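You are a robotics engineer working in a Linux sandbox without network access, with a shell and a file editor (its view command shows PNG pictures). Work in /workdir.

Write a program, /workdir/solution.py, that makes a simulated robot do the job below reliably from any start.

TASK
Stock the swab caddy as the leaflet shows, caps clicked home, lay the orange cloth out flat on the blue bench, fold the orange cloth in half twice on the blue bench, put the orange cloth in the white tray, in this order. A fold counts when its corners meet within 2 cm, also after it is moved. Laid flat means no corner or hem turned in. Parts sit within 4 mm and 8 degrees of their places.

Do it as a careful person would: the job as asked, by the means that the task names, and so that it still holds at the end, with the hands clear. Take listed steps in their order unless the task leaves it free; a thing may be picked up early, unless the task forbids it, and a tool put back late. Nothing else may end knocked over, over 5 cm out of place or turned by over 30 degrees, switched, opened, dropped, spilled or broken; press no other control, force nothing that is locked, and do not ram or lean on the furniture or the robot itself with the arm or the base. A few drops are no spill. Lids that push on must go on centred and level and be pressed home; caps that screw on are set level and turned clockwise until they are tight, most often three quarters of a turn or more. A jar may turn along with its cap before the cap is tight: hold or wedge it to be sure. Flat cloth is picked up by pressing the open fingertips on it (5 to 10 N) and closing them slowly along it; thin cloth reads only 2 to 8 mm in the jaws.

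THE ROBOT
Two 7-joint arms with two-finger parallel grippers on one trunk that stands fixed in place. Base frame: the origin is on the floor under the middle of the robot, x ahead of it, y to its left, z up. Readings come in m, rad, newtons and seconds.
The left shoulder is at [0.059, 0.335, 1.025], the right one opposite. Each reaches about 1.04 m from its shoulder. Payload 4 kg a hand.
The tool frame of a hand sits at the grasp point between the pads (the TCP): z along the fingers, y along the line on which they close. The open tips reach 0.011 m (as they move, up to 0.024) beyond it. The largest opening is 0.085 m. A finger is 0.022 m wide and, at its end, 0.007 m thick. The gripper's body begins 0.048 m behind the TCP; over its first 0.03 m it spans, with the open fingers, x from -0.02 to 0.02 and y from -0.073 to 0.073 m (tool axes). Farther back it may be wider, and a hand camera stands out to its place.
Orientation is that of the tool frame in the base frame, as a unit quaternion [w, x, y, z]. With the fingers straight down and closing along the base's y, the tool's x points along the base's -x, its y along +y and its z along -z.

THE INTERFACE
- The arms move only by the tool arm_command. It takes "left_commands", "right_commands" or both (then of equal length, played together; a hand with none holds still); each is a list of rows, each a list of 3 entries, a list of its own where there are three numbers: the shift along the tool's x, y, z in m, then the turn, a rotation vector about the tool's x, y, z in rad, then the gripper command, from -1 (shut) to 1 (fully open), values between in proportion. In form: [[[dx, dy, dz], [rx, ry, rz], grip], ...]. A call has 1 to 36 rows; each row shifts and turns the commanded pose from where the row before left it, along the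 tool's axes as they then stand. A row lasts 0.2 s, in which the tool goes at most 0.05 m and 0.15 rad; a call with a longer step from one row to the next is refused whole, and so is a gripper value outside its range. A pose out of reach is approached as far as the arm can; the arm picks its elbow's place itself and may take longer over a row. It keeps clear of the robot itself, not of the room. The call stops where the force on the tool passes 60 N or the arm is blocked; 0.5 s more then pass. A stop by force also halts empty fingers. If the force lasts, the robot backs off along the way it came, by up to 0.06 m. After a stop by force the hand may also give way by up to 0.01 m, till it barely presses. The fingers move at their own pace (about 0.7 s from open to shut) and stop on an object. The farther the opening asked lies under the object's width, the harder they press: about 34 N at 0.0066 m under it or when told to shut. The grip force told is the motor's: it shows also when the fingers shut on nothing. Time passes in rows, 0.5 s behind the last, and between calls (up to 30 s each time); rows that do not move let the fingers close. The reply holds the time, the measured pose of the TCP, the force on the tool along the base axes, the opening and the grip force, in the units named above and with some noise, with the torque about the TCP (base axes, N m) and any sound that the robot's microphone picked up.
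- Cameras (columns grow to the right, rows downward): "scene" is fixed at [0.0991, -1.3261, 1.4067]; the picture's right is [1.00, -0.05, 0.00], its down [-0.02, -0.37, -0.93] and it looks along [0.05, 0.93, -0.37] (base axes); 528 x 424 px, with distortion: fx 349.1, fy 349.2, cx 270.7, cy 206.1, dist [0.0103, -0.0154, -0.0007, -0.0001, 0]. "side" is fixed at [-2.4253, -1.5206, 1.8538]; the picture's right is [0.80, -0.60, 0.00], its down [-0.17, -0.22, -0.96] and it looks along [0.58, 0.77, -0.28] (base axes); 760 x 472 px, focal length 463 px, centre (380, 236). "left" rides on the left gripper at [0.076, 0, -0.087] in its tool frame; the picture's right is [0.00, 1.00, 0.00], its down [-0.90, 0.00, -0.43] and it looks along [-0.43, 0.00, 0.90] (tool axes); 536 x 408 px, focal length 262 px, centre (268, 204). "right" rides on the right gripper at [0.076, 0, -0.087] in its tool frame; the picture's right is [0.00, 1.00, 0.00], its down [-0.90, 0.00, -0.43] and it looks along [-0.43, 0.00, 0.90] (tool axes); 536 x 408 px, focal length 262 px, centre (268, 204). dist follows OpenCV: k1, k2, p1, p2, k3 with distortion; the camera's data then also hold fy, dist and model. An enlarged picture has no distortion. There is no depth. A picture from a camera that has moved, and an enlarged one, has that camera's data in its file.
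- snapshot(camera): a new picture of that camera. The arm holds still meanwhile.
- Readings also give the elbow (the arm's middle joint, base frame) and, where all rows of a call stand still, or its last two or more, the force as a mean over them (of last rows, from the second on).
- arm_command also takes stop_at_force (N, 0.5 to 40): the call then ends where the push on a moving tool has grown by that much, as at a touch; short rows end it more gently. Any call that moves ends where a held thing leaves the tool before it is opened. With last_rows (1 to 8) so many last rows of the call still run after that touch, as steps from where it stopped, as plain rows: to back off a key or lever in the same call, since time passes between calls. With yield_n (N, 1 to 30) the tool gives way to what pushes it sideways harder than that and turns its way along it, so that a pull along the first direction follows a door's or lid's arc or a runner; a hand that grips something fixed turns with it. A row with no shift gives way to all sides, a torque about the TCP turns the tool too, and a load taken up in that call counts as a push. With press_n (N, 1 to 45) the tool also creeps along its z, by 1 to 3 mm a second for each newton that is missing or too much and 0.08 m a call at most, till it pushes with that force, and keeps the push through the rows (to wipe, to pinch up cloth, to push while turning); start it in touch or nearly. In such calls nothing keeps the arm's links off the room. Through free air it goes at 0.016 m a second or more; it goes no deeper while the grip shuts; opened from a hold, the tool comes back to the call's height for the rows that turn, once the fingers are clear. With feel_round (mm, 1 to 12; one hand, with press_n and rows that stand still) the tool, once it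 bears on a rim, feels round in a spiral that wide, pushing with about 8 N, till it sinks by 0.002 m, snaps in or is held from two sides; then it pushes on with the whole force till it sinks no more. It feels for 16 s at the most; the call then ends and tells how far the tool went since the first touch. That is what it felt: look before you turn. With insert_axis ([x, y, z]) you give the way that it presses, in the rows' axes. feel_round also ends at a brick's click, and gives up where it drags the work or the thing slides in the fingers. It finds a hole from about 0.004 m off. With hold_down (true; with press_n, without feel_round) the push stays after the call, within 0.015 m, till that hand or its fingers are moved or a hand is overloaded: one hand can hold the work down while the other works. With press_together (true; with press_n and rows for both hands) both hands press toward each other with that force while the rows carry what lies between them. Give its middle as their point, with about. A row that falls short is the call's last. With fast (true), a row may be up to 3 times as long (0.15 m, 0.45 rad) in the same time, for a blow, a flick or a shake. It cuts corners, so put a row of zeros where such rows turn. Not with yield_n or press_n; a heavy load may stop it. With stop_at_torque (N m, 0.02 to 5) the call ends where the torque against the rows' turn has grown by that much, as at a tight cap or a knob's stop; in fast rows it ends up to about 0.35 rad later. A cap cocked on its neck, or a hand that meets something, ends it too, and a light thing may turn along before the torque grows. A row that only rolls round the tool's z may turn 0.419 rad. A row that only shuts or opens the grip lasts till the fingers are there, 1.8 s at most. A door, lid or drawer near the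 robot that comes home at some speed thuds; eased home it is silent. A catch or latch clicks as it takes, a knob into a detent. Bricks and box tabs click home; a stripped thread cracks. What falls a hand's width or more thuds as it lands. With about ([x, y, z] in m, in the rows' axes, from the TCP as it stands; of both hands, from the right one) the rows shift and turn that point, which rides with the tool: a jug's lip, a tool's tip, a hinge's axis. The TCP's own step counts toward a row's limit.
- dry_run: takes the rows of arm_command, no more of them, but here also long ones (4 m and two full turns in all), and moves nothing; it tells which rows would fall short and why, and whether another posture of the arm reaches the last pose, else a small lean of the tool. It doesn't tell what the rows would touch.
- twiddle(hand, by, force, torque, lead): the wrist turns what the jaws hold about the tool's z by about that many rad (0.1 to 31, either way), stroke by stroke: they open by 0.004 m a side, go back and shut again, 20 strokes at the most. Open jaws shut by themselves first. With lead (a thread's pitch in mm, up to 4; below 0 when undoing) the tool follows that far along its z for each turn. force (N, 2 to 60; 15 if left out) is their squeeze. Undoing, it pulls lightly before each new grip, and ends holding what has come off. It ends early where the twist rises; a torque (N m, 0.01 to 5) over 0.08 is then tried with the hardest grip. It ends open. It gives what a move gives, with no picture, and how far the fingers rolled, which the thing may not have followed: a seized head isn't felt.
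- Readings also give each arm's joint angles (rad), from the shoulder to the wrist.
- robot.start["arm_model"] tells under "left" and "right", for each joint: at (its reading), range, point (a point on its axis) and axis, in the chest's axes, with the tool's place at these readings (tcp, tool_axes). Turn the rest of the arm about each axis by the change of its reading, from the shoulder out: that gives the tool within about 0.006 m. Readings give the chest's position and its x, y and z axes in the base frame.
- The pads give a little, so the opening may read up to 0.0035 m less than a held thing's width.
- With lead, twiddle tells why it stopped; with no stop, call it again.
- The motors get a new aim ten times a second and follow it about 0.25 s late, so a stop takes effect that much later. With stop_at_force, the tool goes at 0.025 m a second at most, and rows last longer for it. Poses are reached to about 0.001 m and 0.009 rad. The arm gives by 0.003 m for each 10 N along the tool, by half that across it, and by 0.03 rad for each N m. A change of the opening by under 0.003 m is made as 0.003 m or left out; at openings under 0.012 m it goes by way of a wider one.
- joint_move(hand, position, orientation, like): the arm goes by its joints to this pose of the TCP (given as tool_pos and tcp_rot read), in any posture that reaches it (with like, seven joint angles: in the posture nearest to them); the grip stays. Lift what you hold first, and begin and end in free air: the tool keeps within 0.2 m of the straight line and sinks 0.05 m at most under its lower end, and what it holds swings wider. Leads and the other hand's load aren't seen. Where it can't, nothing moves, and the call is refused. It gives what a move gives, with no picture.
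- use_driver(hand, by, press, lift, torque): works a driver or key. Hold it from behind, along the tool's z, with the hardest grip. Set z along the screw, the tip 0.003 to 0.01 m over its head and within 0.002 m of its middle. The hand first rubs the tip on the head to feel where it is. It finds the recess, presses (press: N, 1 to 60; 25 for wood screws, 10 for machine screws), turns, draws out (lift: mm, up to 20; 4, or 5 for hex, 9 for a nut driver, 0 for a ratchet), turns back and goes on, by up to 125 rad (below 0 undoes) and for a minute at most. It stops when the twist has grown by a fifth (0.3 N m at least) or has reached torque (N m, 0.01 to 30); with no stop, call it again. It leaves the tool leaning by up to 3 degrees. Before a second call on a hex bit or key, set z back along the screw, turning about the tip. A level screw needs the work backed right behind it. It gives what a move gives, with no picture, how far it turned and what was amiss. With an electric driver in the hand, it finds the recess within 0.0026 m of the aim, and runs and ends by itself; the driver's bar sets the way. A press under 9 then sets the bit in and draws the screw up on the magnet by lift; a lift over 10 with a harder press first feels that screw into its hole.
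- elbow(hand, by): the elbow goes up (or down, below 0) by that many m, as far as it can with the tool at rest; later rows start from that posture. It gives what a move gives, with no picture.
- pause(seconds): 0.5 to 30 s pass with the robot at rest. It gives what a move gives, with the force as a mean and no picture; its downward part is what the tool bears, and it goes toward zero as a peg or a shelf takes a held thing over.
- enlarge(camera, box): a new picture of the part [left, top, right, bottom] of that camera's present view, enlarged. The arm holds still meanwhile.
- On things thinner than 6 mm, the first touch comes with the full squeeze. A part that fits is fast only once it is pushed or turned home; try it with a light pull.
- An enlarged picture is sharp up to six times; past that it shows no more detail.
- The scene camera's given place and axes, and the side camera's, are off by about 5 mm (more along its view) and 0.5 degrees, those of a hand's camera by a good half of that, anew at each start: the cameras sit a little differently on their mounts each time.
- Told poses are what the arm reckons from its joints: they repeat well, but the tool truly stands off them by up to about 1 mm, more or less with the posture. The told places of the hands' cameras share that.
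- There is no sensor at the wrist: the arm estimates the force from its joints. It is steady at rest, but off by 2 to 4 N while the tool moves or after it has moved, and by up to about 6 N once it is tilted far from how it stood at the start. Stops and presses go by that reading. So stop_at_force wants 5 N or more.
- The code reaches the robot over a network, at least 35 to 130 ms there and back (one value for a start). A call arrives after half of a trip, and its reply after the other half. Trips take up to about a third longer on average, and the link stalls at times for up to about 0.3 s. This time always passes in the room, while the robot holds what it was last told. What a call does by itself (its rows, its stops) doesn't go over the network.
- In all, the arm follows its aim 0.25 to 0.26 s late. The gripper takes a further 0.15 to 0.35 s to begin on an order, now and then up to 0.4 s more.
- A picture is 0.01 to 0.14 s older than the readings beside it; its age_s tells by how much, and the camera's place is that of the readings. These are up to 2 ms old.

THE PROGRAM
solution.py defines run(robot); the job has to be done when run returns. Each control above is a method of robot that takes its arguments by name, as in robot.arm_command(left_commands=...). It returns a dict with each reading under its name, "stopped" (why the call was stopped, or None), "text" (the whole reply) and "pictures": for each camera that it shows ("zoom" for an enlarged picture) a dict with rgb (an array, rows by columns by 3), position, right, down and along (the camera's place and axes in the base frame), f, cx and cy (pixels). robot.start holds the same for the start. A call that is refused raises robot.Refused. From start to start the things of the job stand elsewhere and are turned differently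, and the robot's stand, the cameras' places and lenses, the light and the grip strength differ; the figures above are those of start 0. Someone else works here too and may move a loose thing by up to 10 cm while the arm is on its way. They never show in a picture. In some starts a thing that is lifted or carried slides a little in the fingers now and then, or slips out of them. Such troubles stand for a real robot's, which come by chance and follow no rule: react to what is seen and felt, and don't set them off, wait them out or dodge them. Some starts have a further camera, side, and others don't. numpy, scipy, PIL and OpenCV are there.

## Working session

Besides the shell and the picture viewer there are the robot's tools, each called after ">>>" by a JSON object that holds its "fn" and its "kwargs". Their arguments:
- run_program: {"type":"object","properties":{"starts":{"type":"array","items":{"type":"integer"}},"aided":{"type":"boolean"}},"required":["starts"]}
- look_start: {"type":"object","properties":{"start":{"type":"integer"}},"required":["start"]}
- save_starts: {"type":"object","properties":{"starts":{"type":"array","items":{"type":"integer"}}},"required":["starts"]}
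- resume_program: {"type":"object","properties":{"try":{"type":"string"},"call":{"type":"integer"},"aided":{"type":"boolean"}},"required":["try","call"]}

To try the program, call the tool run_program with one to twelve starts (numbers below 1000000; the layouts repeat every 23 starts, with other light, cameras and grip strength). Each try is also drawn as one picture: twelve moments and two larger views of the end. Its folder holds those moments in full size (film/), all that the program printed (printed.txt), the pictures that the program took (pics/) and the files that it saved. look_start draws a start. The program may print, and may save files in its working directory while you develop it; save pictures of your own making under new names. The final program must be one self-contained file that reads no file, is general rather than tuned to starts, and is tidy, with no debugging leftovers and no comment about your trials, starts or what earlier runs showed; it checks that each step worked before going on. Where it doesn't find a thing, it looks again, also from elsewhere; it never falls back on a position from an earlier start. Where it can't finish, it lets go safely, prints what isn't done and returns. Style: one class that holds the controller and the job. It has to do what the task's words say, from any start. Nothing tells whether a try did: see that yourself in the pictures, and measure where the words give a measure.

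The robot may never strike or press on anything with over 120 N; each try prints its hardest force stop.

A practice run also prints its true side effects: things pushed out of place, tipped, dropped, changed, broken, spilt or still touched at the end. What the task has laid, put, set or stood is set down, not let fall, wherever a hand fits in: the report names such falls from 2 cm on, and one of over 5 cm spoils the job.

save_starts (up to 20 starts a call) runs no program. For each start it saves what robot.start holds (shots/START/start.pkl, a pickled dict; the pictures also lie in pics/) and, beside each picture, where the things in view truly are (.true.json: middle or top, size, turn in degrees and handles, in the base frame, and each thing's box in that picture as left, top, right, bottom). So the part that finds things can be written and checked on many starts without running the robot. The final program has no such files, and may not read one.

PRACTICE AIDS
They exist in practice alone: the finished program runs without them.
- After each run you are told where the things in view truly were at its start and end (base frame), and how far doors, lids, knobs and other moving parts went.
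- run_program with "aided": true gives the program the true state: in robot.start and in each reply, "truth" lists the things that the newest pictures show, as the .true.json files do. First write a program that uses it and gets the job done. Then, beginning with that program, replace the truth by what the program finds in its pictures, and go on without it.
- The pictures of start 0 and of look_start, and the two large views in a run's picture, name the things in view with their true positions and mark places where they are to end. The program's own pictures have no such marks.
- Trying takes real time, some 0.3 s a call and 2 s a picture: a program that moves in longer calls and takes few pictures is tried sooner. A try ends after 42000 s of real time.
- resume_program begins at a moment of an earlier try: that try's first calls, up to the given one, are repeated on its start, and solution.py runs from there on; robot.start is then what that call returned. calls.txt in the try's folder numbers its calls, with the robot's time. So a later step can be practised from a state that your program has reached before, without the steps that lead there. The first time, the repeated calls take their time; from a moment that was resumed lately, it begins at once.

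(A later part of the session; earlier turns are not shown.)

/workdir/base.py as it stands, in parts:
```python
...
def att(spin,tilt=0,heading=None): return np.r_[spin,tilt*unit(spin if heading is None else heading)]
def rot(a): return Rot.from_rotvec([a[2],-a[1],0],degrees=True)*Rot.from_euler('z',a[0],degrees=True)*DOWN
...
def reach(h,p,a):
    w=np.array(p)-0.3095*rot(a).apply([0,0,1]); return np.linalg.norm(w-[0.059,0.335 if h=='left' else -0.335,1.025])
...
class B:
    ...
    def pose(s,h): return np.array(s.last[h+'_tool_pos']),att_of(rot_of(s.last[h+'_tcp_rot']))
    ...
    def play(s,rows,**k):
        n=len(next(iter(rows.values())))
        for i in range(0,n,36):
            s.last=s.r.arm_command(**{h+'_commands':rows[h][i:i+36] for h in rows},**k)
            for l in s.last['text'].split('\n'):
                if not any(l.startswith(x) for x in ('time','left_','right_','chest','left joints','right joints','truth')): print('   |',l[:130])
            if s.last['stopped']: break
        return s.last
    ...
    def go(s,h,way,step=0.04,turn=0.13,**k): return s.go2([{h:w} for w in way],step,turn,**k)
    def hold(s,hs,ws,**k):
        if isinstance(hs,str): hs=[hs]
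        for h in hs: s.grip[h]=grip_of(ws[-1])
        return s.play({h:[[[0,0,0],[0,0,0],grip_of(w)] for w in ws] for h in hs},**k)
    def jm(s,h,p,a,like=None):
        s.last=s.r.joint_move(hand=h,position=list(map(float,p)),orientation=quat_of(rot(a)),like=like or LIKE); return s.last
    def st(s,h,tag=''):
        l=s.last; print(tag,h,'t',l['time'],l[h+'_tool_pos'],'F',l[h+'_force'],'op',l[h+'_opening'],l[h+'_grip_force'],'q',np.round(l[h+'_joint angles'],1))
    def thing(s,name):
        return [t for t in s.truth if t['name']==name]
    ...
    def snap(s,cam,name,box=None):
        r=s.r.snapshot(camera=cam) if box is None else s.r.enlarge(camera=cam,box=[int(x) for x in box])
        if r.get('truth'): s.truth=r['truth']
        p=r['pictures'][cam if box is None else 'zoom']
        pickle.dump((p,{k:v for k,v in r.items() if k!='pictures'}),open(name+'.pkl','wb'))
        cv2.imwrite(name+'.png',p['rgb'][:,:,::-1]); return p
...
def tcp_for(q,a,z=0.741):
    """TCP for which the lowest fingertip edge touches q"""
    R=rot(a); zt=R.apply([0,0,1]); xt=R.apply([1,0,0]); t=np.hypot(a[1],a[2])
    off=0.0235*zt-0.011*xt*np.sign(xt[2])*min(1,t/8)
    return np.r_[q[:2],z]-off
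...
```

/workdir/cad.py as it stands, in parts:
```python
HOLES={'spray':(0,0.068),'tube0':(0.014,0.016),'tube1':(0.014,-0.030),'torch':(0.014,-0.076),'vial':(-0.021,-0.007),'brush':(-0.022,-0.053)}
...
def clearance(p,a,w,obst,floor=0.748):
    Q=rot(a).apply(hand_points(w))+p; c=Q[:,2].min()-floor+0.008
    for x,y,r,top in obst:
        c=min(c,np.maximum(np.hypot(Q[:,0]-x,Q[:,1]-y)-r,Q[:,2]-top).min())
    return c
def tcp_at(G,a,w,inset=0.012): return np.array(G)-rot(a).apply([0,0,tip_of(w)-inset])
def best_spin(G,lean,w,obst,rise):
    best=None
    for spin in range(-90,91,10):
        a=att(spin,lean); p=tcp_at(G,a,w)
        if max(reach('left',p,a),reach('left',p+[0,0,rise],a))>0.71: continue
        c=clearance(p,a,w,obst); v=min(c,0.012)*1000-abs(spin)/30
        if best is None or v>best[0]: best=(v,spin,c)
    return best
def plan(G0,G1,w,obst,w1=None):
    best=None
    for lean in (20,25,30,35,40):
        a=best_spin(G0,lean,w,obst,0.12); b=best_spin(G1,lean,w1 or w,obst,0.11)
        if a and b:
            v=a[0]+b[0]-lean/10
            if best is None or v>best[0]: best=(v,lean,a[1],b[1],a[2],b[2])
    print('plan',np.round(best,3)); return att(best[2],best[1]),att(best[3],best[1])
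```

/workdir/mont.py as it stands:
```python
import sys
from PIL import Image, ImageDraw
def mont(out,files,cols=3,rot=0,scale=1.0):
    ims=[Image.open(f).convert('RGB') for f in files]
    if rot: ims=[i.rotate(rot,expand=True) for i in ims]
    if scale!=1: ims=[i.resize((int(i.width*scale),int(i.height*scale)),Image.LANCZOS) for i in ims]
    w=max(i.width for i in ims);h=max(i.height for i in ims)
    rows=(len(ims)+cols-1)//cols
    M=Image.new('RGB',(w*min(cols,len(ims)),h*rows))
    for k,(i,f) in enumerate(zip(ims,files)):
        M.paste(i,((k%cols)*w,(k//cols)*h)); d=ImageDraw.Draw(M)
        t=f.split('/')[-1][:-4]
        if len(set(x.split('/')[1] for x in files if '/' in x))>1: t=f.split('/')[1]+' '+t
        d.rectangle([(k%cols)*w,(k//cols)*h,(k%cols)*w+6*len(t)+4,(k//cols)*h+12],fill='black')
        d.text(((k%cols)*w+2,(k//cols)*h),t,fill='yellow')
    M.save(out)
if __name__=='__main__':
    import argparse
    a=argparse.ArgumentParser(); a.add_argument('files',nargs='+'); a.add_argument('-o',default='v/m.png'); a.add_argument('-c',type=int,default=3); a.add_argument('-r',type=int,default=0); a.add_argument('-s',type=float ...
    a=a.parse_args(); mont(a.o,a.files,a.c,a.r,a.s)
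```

```bash
cd /workdir; cut -c1-170 runs/017_start0/printed.txt | head -30; python3 mont.py -c 3 runs/016_start0/s6_hand.png runs/017_start0/c*.png runs/017_start0/p259.png
```

```text
   | heard: thud
   | stopped in row 3 (left hand): the held thing left the tool; the commanded pose is now the measured one
c1 left t 175.2 [0.6953, 0.2443, 0.9385] F [1.0, 1.1, -0.3] op 0.0 27.2 q [ 0.3  0.5  0.2  1.7  0.5  0.3 -0.7]
    inspection torch [0.362, 0.228, 0.261] tilt 50 [0.22, 0.302]
   | heard: thud
down left t 181.5 [0.8191, 0.2076, 0.8199] F [-0.2, 2.1, 1.4] op 0.0 27.5 q [ 0.6  1.2  0.5  0.7  0.2  1.  -1.4]
   | stopped in row 4 (left hand): the force on the tool changed by as much as was asked; the commanded pose now lies on the row's line
touch left t 189.7 [0.8268, 0.2595, 0.8762] F [0.5, 0.8, 1.1] op 0.0 23.8 q [ 0.1  1.  -0.   0.8  0.1  1.  -0.1]
press left t 191.0 [0.8298, 0.2589, 0.8749] F [0.7, 1.2, 15.3] op 0.0 23.8 q [ 0.1  1.  -0.   0.8  0.1  0.9 -0.1]
dict_keys(['stopped', 'text', 'time', 'left_tool_pos', 'left_tcp_rot', 'left_force', 'left_mean force', 'left_ft_torque', 'left_opening', 'left_grip_force', 'left_joint a
    inspection torch [0.538, 0.274, 0.012] tilt 87 [-0.007, 0.031]
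    spray cap [0.811, 0.357, 0.848] tilt 0 [0.833, 0.862]
    test swab [0.824, 0.306, 0.812] tilt 0 [0.774, 0.85]
    test swab [0.824, 0.259, 0.812] tilt 0 [0.774, 0.85]
    swab caddy [0.811, 0.289, 0.765] tilt 0 [0.748, 0.782]
   | stopped in row 4 (left hand): the force on the tool changed by as much as was asked; the commanded pose now lies on the row's line
touch left t 194.9 [0.8272, 0.3059, 0.8764] F [0.6, 1.5, 1.4] op 0.0 23.8 q [ 0.   1.  -0.   0.8  0.1  1.  -0.1]
press left t 196.2 [0.8306, 0.3059, 0.8751] F [-1.3, 1.3, 15.7] op 0.0 23.7 q [ 0.   1.  -0.   0.8  0.1  0.9 -0.1]
dict_keys(['stopped', 'text', 'time', 'left_tool_pos', 'left_tcp_rot', 'left_force', 'left_mean force', 'left_ft_torque', 'left_opening', 'left_grip_force', 'left_joint a
    inspection torch [0.538, 0.274, 0.012] tilt 87 [-0.007, 0.031]
    spray cap [0.811, 0.357, 0.848] tilt 0 [0.833, 0.862]
    test swab [0.825, 0.305, 0.812] tilt 0 [0.774, 0.85]
    test swab [0.824, 0.259, 0.812] tilt 0 [0.774, 0.85]
    swab caddy [0.811, 0.289, 0.765] tilt 0 [0.748, 0.782]
   | stopped in row 4 (left hand): the force on the tool changed by as much as was asked; the commanded pose now lies on the row's line
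touch left t 200.9 [0.8144, 0.357, 0.8885] F [0.4, 1.1, 1.5] op 0.0 24.3 q [-0.1  1.  -0.1  0.9  0.   0.9  0. ]
   | heard: snap
press left t 202.2 [0.816, 0.3565, 0.8869] F [-2.2, 2.0, 16.6] op 0.0 23.1 q [-0.1  1.  -0.1  0.9  0.   0.9  0. ]
dict_keys(['stopped', 'text', 'time', 'left_tool_pos', 'left_tcp_rot', 'left_force', 'left_mean force', 'left_ft_torque', 'left_opening', 'left_grip_force', 'left_joint a
    inspection torch [0.538, 0.274, 0.012] tilt 87 [-0.007, 0.031]
```

View /workdir/v/m.png

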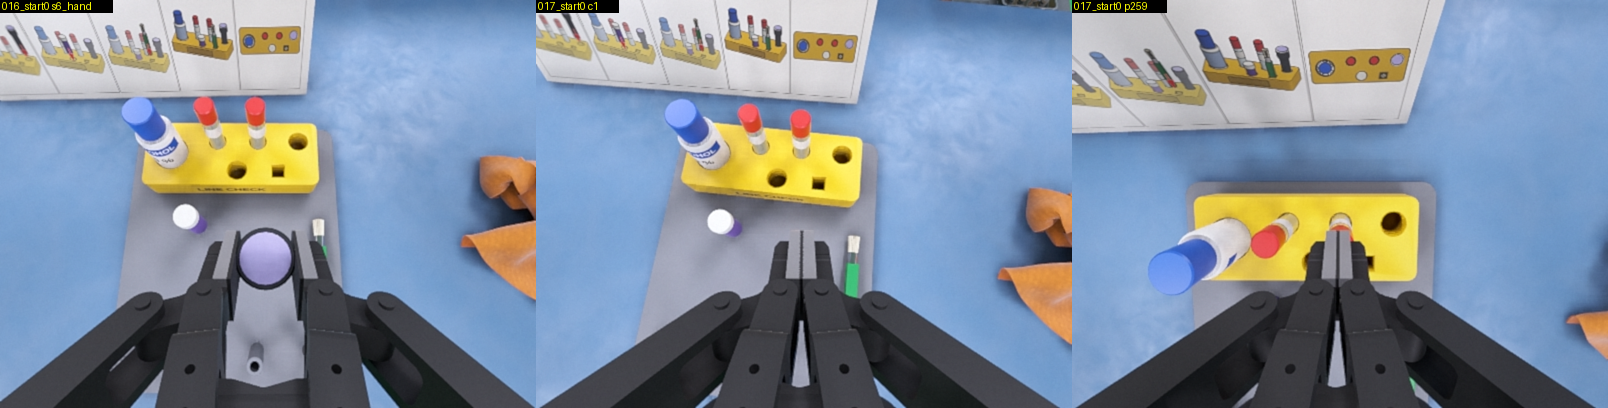

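```bash
cd /workdir && cat > e10.py <<'E'
def run(robot):
    b=B(robot); h='left'; b.grip[h]=-1
    def show(tag,names):
        for t in b.truth:
            if t['name'] in names: print('  ',tag,t['name'],t['centre'],'tilt',t['tilt'],t['foot_top_z'])
    for i in range(5):
        b.snap(h,'c%d'%i,[208,200,328,300]); show('rest',['inspection torch']); print(robot.snapshot(camera='scene')['time'])
    b.last=robot.pause(seconds=3); b.st(h); print(b.last.get('heard')); b.snap(h,'c5'); show('rest',['inspection torch'])
    p0,a0=b.pose(h)
    if b.last['left_opening']>0.01:
        b.go(h,[(p0-[0,0,0.09],a0)],step=0.01);  b.go(h,[(p0-[0,0,0.12],a0)],step=0.005,stop_at_force=6); b.st(h,'down'); b.hold(h,[0.04]); b.snap(h,'c6'); show('down',['inspection torch'])
        b.go(h,[(p0,a0)])
    b.go(h,[([0.8191,0.2581,0.93],att(0,20),0)])
    for (x,y,z) in [(0.824,0.2595,0.85),(0.824,0.3055,0.85),(0.811,0.357,0.862)]:
        a=att(0,20); p=tcp_for([x-0.003,y],a,z)
        b.go(h,[(p+[0,0,0.04],a,0),(p+[0,0,0.005],a,0)]); b.go(h,[(p+[0,0,-0.02],a,0)],step=0.005,stop_at_force=40); b.st(h,'touch')
        b.hold(h,[0]*3); b.st(h,'press'); print(b.last['left_mean force'])
        b.go(h,[(p+[0,0,0.04],a,0)]); b.snap(h,'p%d'%(y*1000)); show('',['test swab','spray cap','swab caddy'])
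E
cat base.py cad.py e10.py > solution.py
```

```text
(no output)
```

>>> {"fn": "resume_program", "kwargs": {"try": "016_start0", "call": 104, "aided": true}}

```text
start 0: the program crashed; ended at 174 s after 2 calls; force stops 0; side effects: cad torch is still touched; picture: runs/018_start0/film.png
truly, at the start (base frame, m): alcohol spray middle [0.685, 0.375, 0.799], turned -90.0 degrees; swab tube middle [0.6, 0.375, 0.785], turned -90.0 degrees; swab tube middle [0.6, 0.325, 0.785], turned -90.0 degrees; inspection torch middle [0.685, 0.25, 0.79], turned -90.0 degrees; die brush middle [0.689, 0.19, 0.754], turned -90.0 degrees; test strip vial middle [0.733, 0.33, 0.776], turned -90.0 degrees; spray cap middle [0.685, 0.312, 0.762], turned -90.0 degrees; test swab middle [0.599, 0.258, 0.786], turned -90.0 degrees; test swab middle [0.602, 0.204, 0.786], turned -90.0 degrees; orange cloth middle [0.745, -0.081, 0.76], its own corners [[0.823, -0.037, 0.741], [0.801, -0.12, 0.741], [0.777, -0.109, 0.786], [0.709, 0.019, 0.741]], 24% lying open; blue bench top [0.81, 0.05, 0.74], turned -90.0 degrees; white tray top [0.756, -0.316, 0.744], turned -116.0 degrees; caddy board middle [0.71, 0.29, 0.769], turned -90.0 degrees; swab caddy middle [0.81, 0.29, 0.765], turned -90.0 degrees
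truly, at the end (base frame, m): alcohol spray middle [0.811, 0.357, 0.805], turned -105.0 degrees; swab tube middle [0.824, 0.305, 0.791], turned -85.0 degrees; swab tube middle [0.824, 0.259, 0.791], turned -56.0 degrees; inspection torch middle [0.686, 0.249, 0.897], turned -90.0 degrees; die brush middle [0.688, 0.19, 0.754], turned -90.0 degrees; test strip vial middle [0.733, 0.33, 0.776], turned -90.0 degrees; spray cap middle [0.811, 0.357, 0.848], turned -61.0 degrees; test swab middle [0.824, 0.306, 0.812], turned -89.0 degrees; test swab middle [0.824, 0.259, 0.812], turned -90.0 degrees; orange cloth middle [0.745, -0.081, 0.76], its own corners [[0.823, -0.037, 0.741], [0.801, -0.12, 0.741], [0.777, -0.109, 0.786], [0.709, 0.019, 0.741]], 24% lying open; blue bench top [0.81, 0.05, 0.74], turned -90.0 degrees; white tray top [0.756, -0.316, 0.744], turned -116.0 degrees; caddy board middle [0.71, 0.29, 0.769], turned -90.0 degrees; swab caddy middle [0.811, 0.289, 0.765], turned -90.0 degrees; caddy leaflet middle [1.007, 0.407, 0.873], turned -89.0 degrees; pink mailer left outer wall middle [0.785, 0.26, 0.501], turned to -0.0 degrees (shut 90.0, open 0.0)
truly, parts that move: pink mailer left outer wall turns from 90 (shut) to 0 (open) degrees: -0 at the start, -0 to -0 on the way, -0 at the end
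   rest inspection torch [0.686, 0.249, 0.897] tilt 1 [0.854, 0.94]
Traceback (most recent call last):
  File "solution.py", line 181, in run
    b.snap(h,'c%d'%i,[208,200,328,300]); show('rest',['inspection torch']); print(robot.snapshot(camera='scene')['time'])
                                                                                  ~~~~~~~~~~~~~~~~~~~~~~~~~~~~~~^^^^^^^^
KeyError: 'time'
```

```bash
cd /workdir; cut -c1-170 runs/018_start0/printed.txt; python3 mont.py -c 4 -s 0.7 runs/018_start0/c[0-9].png 
```

```text
   rest inspection torch [0.686, 0.249, 0.897] tilt 1 [0.854, 0.94]
Traceback (most recent call last):
  File "solution.py", line 181, in run
    b.snap(h,'c%d'%i,[208,200,328,300]); show('rest',['inspection torch']); print(robot.snapshot(camera='scene')['time'])
                                                                                  ~~~~~~~~~~~~~~~~~~~~~~~~~~~~~~^^^^^^^^
KeyError: 'time'
```

View /workdir/v/m.png

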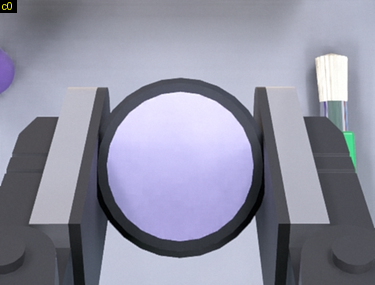

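```bash
cd /workdir && sed -i "s/; print(robot.snapshot(camera='scene')\['time'\])//" e10.py && cat base.py cad.py e10.py > solution.py
```

```text
(no output)
```

>>> {"fn": "resume_program", "kwargs": {"try": "016_start0", "call": 104, "aided": true}}

```text
start 0: the program ran to its end; ended at 205 s after 28 calls; force stops 0; side effects: none; picture: runs/019_start0/film.png
truly, at the start (base frame, m): alcohol spray middle [0.685, 0.375, 0.799], turned -90.0 degrees; swab tube middle [0.6, 0.375, 0.785], turned -90.0 degrees; swab tube middle [0.6, 0.325, 0.785], turned -90.0 degrees; inspection torch middle [0.685, 0.25, 0.79], turned -90.0 degrees; die brush middle [0.689, 0.19, 0.754], turned -90.0 degrees; test strip vial middle [0.733, 0.33, 0.776], turned -90.0 degrees; spray cap middle [0.685, 0.312, 0.762], turned -90.0 degrees; test swab middle [0.599, 0.258, 0.786], turned -90.0 degrees; test swab middle [0.602, 0.204, 0.786], turned -90.0 degrees; orange cloth middle [0.745, -0.081, 0.76], its own corners [[0.823, -0.037, 0.741], [0.801, -0.12, 0.741], [0.777, -0.109, 0.786], [0.709, 0.019, 0.741]], 24% lying open; blue bench top [0.81, 0.05, 0.74], turned -90.0 degrees; white tray top [0.756, -0.316, 0.744], turned -116.0 degrees; caddy board middle [0.71, 0.29, 0.769], turned -90.0 degrees; swab caddy middle [0.81, 0.29, 0.765], turned -90.0 degrees
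truly, at the end (base frame, m): alcohol spray middle [0.811, 0.357, 0.805], turned -105.0 degrees; swab tube middle [0.825, 0.305, 0.791], turned -85.0 degrees; swab tube middle [0.825, 0.259, 0.791], turned -56.0 degrees; inspection torch middle [0.685, 0.249, 0.79], turned -90.0 degrees; die brush middle [0.689, 0.19, 0.754], turned -90.0 degrees; test strip vial middle [0.733, 0.33, 0.776], turned -90.0 degrees; spray cap middle [0.811, 0.357, 0.847], turned -61.0 degrees; test swab middle [0.825, 0.305, 0.811], turned -89.0 degrees; test swab middle [0.825, 0.259, 0.811], turned -90.0 degrees; orange cloth middle [0.745, -0.081, 0.76], its own corners [[0.823, -0.037, 0.741], [0.801, -0.12, 0.741], [0.777, -0.109, 0.786], [0.709, 0.019, 0.741]], 24% lying open; white tray top [0.756, -0.316, 0.744], turned -116.0 degrees; swab caddy middle [0.811, 0.289, 0.765], turned -90.0 degrees; caddy board middle [0.71, 0.29, 0.769], turned -90.0 degrees; caddy leaflet middle [1.007, 0.407, 0.873], turned -89.0 degrees; pink mailer left inner wall middle [0.785, 0.324, 0.501], turned to 0.0 degrees (shut 90.0, open 0.0); pink mailer left outer wall middle [0.785, 0.26, 0.501], turned to -0.0 degrees (shut 90.0, open 0.0)
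truly, parts that move: pink mailer left outer wall turns from 90 (shut) to 0 (open) degrees: -0 at the start, -0 to -0 on the way, -0 at the end; pink mailer left inner wall turns from 90 (shut) to 0 (open) degrees: 0 at the start, 0 to 0 on the way, 0 at the end
   rest inspection torch [0.686, 0.249, 0.897] tilt 1 [0.854, 0.94]
   rest inspection torch [0.686, 0.249, 0.897] tilt 1 [0.854, 0.94]
   rest inspection torch [0.686, 0.249, 0.897] tilt 1 [0.854, 0.94]
   rest inspection torch [0.686, 0.249, 0.897] tilt 1 [0.854, 0.94]
   rest inspection torch [0.686, 0.249, 0.897] tilt 1 [0.854, 0.94]
 left t 178.5 [0.6777, 0.2496, 0.938] F [0.8, 0.6, -1.4] op 0.0268 33.7 q [ 0.3  0.5  0.1  1.8  0.5  0.1 -0.7]
None
   rest inspection torch [0.686, 0.249, 0.897] tilt 1 [0.854, 0.94]
   | stopped in row 6 (left hand): the force on the tool changed by as much as was asked; the commanded pose now lies on the row's line
down left t 183.6 [0.6779, 0.2498, 0.8314] F [1.1, 1.0, 0.6] op 0.0268 33.5 q [ 0.4  0.7  0.4  1.9  0.5 -0.2 -0.8]
   down inspection torch [0.685, 0.249, 0.791] tilt 0 [0.748, 0.833]
   | heard: snap
touch left t 191.0 [0.827, 0.2591, 0.8743] F [-0.7, 1.3, 19.2] op 0.0 23.6 q [ 0.   1.  -0.2  0.8  0.2  0.9 -0.2]
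press left t 192.2 [0.8271, 0.259, 0.8743] F [-0.4, 1.3, 19.4] op 0.0 23.9 q [ 0.   1.  -0.2  0.8  0.2  0.9 -0.2]
[-0.57, 1.42, 19.39]
    spray cap [0.811, 0.357, 0.848] tilt 0 [0.833, 0.862]
    test swab [0.824, 0.306, 0.812] tilt 0 [0.774, 0.85]
    test swab [0.825, 0.259, 0.811] tilt 0 [0.773, 0.849]
    swab caddy [0.811, 0.289, 0.765] tilt 0 [0.748, 0.782]
   | heard: snap
touch left t 196.5 [0.8264, 0.3057, 0.8745] F [-1.8, 0.8, 19.9] op 0.0 24.3 q [-0.   1.  -0.2  0.9  0.2  0.9 -0.1]
press left t 197.7 [0.8263, 0.3057, 0.8745] F [-1.9, 0.8, 19.8] op 0.0 23.9 q [-0.   1.  -0.2  0.9  0.2  0.9 -0.1]
[-1.86, 0.8, 19.82]
    spray cap [0.811, 0.357, 0.848] tilt 0 [0.833, 0.862]
    test swab [0.825, 0.305, 0.811] tilt 0 [0.773, 0.849]
    test swab [0.825, 0.259, 0.811] tilt 0 [0.773, 0.849]
    swab caddy [0.811, 0.289, 0.765] tilt 0 [0.748, 0.782]
   | heard: snap
touch left t 201.9 [0.8138, 0.3563, 0.887] F [-4.0, 1.2, 22.5] op 0.0 24.0 q [-0.1  1.  -0.2  0.9  0.2  0.9 -0. ]
press left t 203.2 [0.8136, 0.3562, 0.8869] F [-4.6, 1.3, 22.8] op 0.0 23.7 q [-0.1  1.  -0.2  0.9  0.2  0.9 -0. ]
[-4.43, 1.29, 22.73]
    spray cap [0.811, 0.357, 0.847] tilt 0 [0.832, 0.861]
    test swab [0.825, 0.305, 0.811] tilt 0 [0.773, 0.849]
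    test swab [0.825, 0.259, 0.811] tilt 0 [0.773, 0.849]
    swab caddy [0.811, 0.289, 0.765] tilt 0 [0.748, 0.782]
```

```bash
cd /workdir; cut -c1-170 runs/019_start0/printed.txt
```

```text
   rest inspection torch [0.686, 0.249, 0.897] tilt 1 [0.854, 0.94]
   rest inspection torch [0.686, 0.249, 0.897] tilt 1 [0.854, 0.94]
   rest inspection torch [0.686, 0.249, 0.897] tilt 1 [0.854, 0.94]
   rest inspection torch [0.686, 0.249, 0.897] tilt 1 [0.854, 0.94]
   rest inspection torch [0.686, 0.249, 0.897] tilt 1 [0.854, 0.94]
 left t 178.5 [0.6777, 0.2496, 0.938] F [0.8, 0.6, -1.4] op 0.0268 33.7 q [ 0.3  0.5  0.1  1.8  0.5  0.1 -0.7]
None
   rest inspection torch [0.686, 0.249, 0.897] tilt 1 [0.854, 0.94]
   | stopped in row 6 (left hand): the force on the tool changed by as much as was asked; the commanded pose now lies on the row's line
down left t 183.6 [0.6779, 0.2498, 0.8314] F [1.1, 1.0, 0.6] op 0.0268 33.5 q [ 0.4  0.7  0.4  1.9  0.5 -0.2 -0.8]
   down inspection torch [0.685, 0.249, 0.791] tilt 0 [0.748, 0.833]
   | heard: snap
touch left t 191.0 [0.827, 0.2591, 0.8743] F [-0.7, 1.3, 19.2] op 0.0 23.6 q [ 0.   1.  -0.2  0.8  0.2  0.9 -0.2]
press left t 192.2 [0.8271, 0.259, 0.8743] F [-0.4, 1.3, 19.4] op 0.0 23.9 q [ 0.   1.  -0.2  0.8  0.2  0.9 -0.2]
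[-0.57, 1.42, 19.39]
    spray cap [0.811, 0.357, 0.848] tilt 0 [0.833, 0.862]
    test swab [0.824, 0.306, 0.812] tilt 0 [0.774, 0.85]
    test swab [0.825, 0.259, 0.811] tilt 0 [0.773, 0.849]
    swab caddy [0.811, 0.289, 0.765] tilt 0 [0.748, 0.782]
   | heard: snap
touch left t 196.5 [0.8264, 0.3057, 0.8745] F [-1.8, 0.8, 19.9] op 0.0 24.3 q [-0.   1.  -0.2  0.9  0.2  0.9 -0.1]
press left t 197.7 [0.8263, 0.3057, 0.8745] F [-1.9, 0.8, 19.8] op 0.0 23.9 q [-0.   1.  -0.2  0.9  0.2  0.9 -0.1]
[-1.86, 0.8, 19.82]
    spray cap [0.811, 0.357, 0.848] tilt 0 [0.833, 0.862]
    test swab [0.825, 0.305, 0.811] tilt 0 [0.773, 0.849]
    test swab [0.825, 0.259, 0.811] tilt 0 [0.773, 0.849]
    swab caddy [0.811, 0.289, 0.765] tilt 0 [0.748, 0.782]
   | heard: snap
touch left t 201.9 [0.8138, 0.3563, 0.887] F [-4.0, 1.2, 22.5] op 0.0 24.0 q [-0.1  1.  -0.2  0.9  0.2  0.9 -0. ]
press left t 203.2 [0.8136, 0.3562, 0.8869] F [-4.6, 1.3, 22.8] op 0.0 23.7 q [-0.1  1.  -0.2  0.9  0.2  0.9 -0. ]
[-4.43, 1.29, 22.73]
    spray cap [0.811, 0.357, 0.847] tilt 0 [0.832, 0.861]
    test swab [0.825, 0.305, 0.811] tilt 0 [0.773, 0.849]
    test swab [0.825, 0.259, 0.811] tilt 0 [0.773, 0.849]
    swab caddy [0.811, 0.289, 0.765] tilt 0 [0.748, 0.782]
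```

```bash
cd /workdir && sed -i 's/v=min(c,0.012)\*1000-abs(spin)\/30/v=min(c,0.005)*1000-abs(spin)\/30/; s/v=a\[0\]+b\[0\]-lean\/10/v=a[0]+b[0]-lean\/2/' cad.py && cat > e9.py <<'E'
def run(robot):
    b=B(robot); h='left'
    b.jm(h,[0.55,0.28,1.0],att(0,10))
    b.go(h,[([0.66,0.29,1.0],att(0,20),0.085)]); b.snap(h,'over')
    def show(tag,names):
        for t in b.truth:
            if t['name'] in names: print('  ',tag,t['name'],t['centre'],'tilt',t['tilt'],t['foot_top_z'],'yaw',t['yaw'])
    C=b.thing('swab caddy')[0]; cc=np.array(C['centre'][:2])
    steps=[('swab tube','tube0',0.017,0.063,0.754),('swab tube','tube1',0.017,0.063,0.754),('test swab','tube0',0.018,0.069,0.773),('test swab','tube1',0.018,0.069,0.773),
           ('alcohol spray','spray',0.036,0.062,0.754),('spray cap','spray',0.027,0.02,0.832),('inspection torch','torch',0.027,0.074,0.754),('test strip vial','vial',0.023,0.051,0.754),('die brush','brush',0.013,0.064,0.754)]
    posts=[(*t['centre'][:2],0.008,0.798) for t in b.thing('test swab')]+[(*t['centre'][:2],0.013,0.77) for t in b.thing('swab tube')]+[(cc[0],cc[1]+y,0.04,0.782) for y in (-0.07,-0.035,0,0.035,0.07)]
    for i,(name,hole,d,g,seat) in enumerate(steps):
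        if i: b.go(h,[([0.66,0.29,1.0],att(0,20),0.085)]); b.snap(h,'s%d_over'%i)
        world=b.truth; C=b.thing('swab caddy')[0]; cc=np.array(C['centre'][:2]); H={k:cc+v for k,v in HOLES.items()}
        c=[t for t in world if t['name']==name and np.linalg.norm(np.array(t['centre'][:2])-cc)>0.045]
        if not c: print('MISSING',name); continue
        c=max(c,key=lambda t:t['centre'][1]); print('STEP',i,name,c['centre'],c['tilt'],'caddy',C['centre'],C['yaw'])
        if c['tilt']>10 and name!='die brush': continue
        obst=[p for p in posts if np.hypot(p[0]-c['centre'][0],p[1]-c['centre'][1])>0.01]+[(*t['centre'][:2],t['size'][0]/2,t['foot_top_z'][1]) for t in world if t is not c and 'foot_top_z' in t and t['size'][0]<0.05 and np.linalg.norm(np.array(t['centre'][:2])-H[hole])>0.01]
        G0=np.r_[c['centre'][:2],0.748+g]; G1=np.r_[H[hole],seat+g]; w=d+0.012
        if name=='die brush':
            G0=np.r_[c['centre'][0]-0.0505+g,c['centre'][1],0.7545]; a0,a1=att(0,-10),att(0,80)
            p0=tcp_at(G0,a0,d,0.004); p1=tcp_at(G1,a1,d,0.004); print('clear',clearance(p0,a0,w,obst),clearance(p1,a1,w,obst),reach(h,p0,a0))
            b.go(h,[(p0+[-0.03,0,0.07],a0,w),(p0+[0,0,0.03],a0,w)])
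        else:
            a0,a1=plan(G0,G1,w,obst,d+0.007)
            p0=tcp_at(G0,a0,d); p1=tcp_at(G1,a1,d)
            b.go(h,[(np.r_[p0[:2],0.93],a0,w),(np.r_[p0[:2],0.885],a0,w)])
        b.snap(h,'s%d_pre'%i); show('pre',[name])
        b.go(h,[(p0,a0,w)])
        b.hold(h,[0]); b.st(h,'grasp')
        zc=(0.86 if i<6 else 0.797)+g
        rim=0.782 if seat<0.76 else (0.829 if 'swab' in name else 0.856)
        ph=p1+[0,0,rim-seat+0.008]; zc=max(zc,ph[2])
        if name=='die brush':
            b.go(h,[(p0+[0,0,0.01],a0),([0.70,0.22,0.86],att(0,10)),([0.73,0.237,0.87],att(0,80)),(ph,a1)],step=0.025,turn=0.1)
        else: b.go(h,[(np.r_[p0[:2],zc],a0),(np.r_[p1[:2],zc],a1),(ph,a1)],step=0.025,turn=0.1)
        if b.last['stopped']:
            b.st(h,'LOST'); robot.pause(seconds=2); b.go(h,[(b.pose(h)[0]*[1,1,0]+[0,0,0.95],None)]); continue
        b.go(h,[(ph,a1)]); b.snap(h,'s%d_hole'%i); b.st(h,'above'); show('hole',[name])
        b.go(h,[(p1-[0,0,0.015],a1)],step=0.005,stop_at_force=6); b.st(h,'down'); print('   seat',p1)
        if seat>0.76:
            for k in range(5):
                b.play({h:[[rot(a1).inv().apply([0,0,-0.005]).tolist(),[0,0,0],-1]]*2+[[[0,0,0],[0,0,0],-1]]*2}); b.st(h,'pressed')
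                if b.last.get('heard') or b.last['left_force'][2]>42: break
            b.play({h:[[rot(a1).inv().apply([0,0,0.005]).tolist(),[0,0,0],-1]]*(2*k+2)}); b.st(h,'eased')
        b.hold(h,[d+0.007])
        p=b.pose(h)[0]; b.go(h,[(np.r_[p[:2],0.93] if name!='die brush' else p+[-0.04,0,0.02],a1)])
    b.go(h,[([0.70,0.25,0.95],att(0,60)),([0.66,0.29,1.0],att(0,20),0.085)]); b.snap(h,'end')
E
cat base.py cad.py e9.py > solution.py
```

```text
(no output)
```

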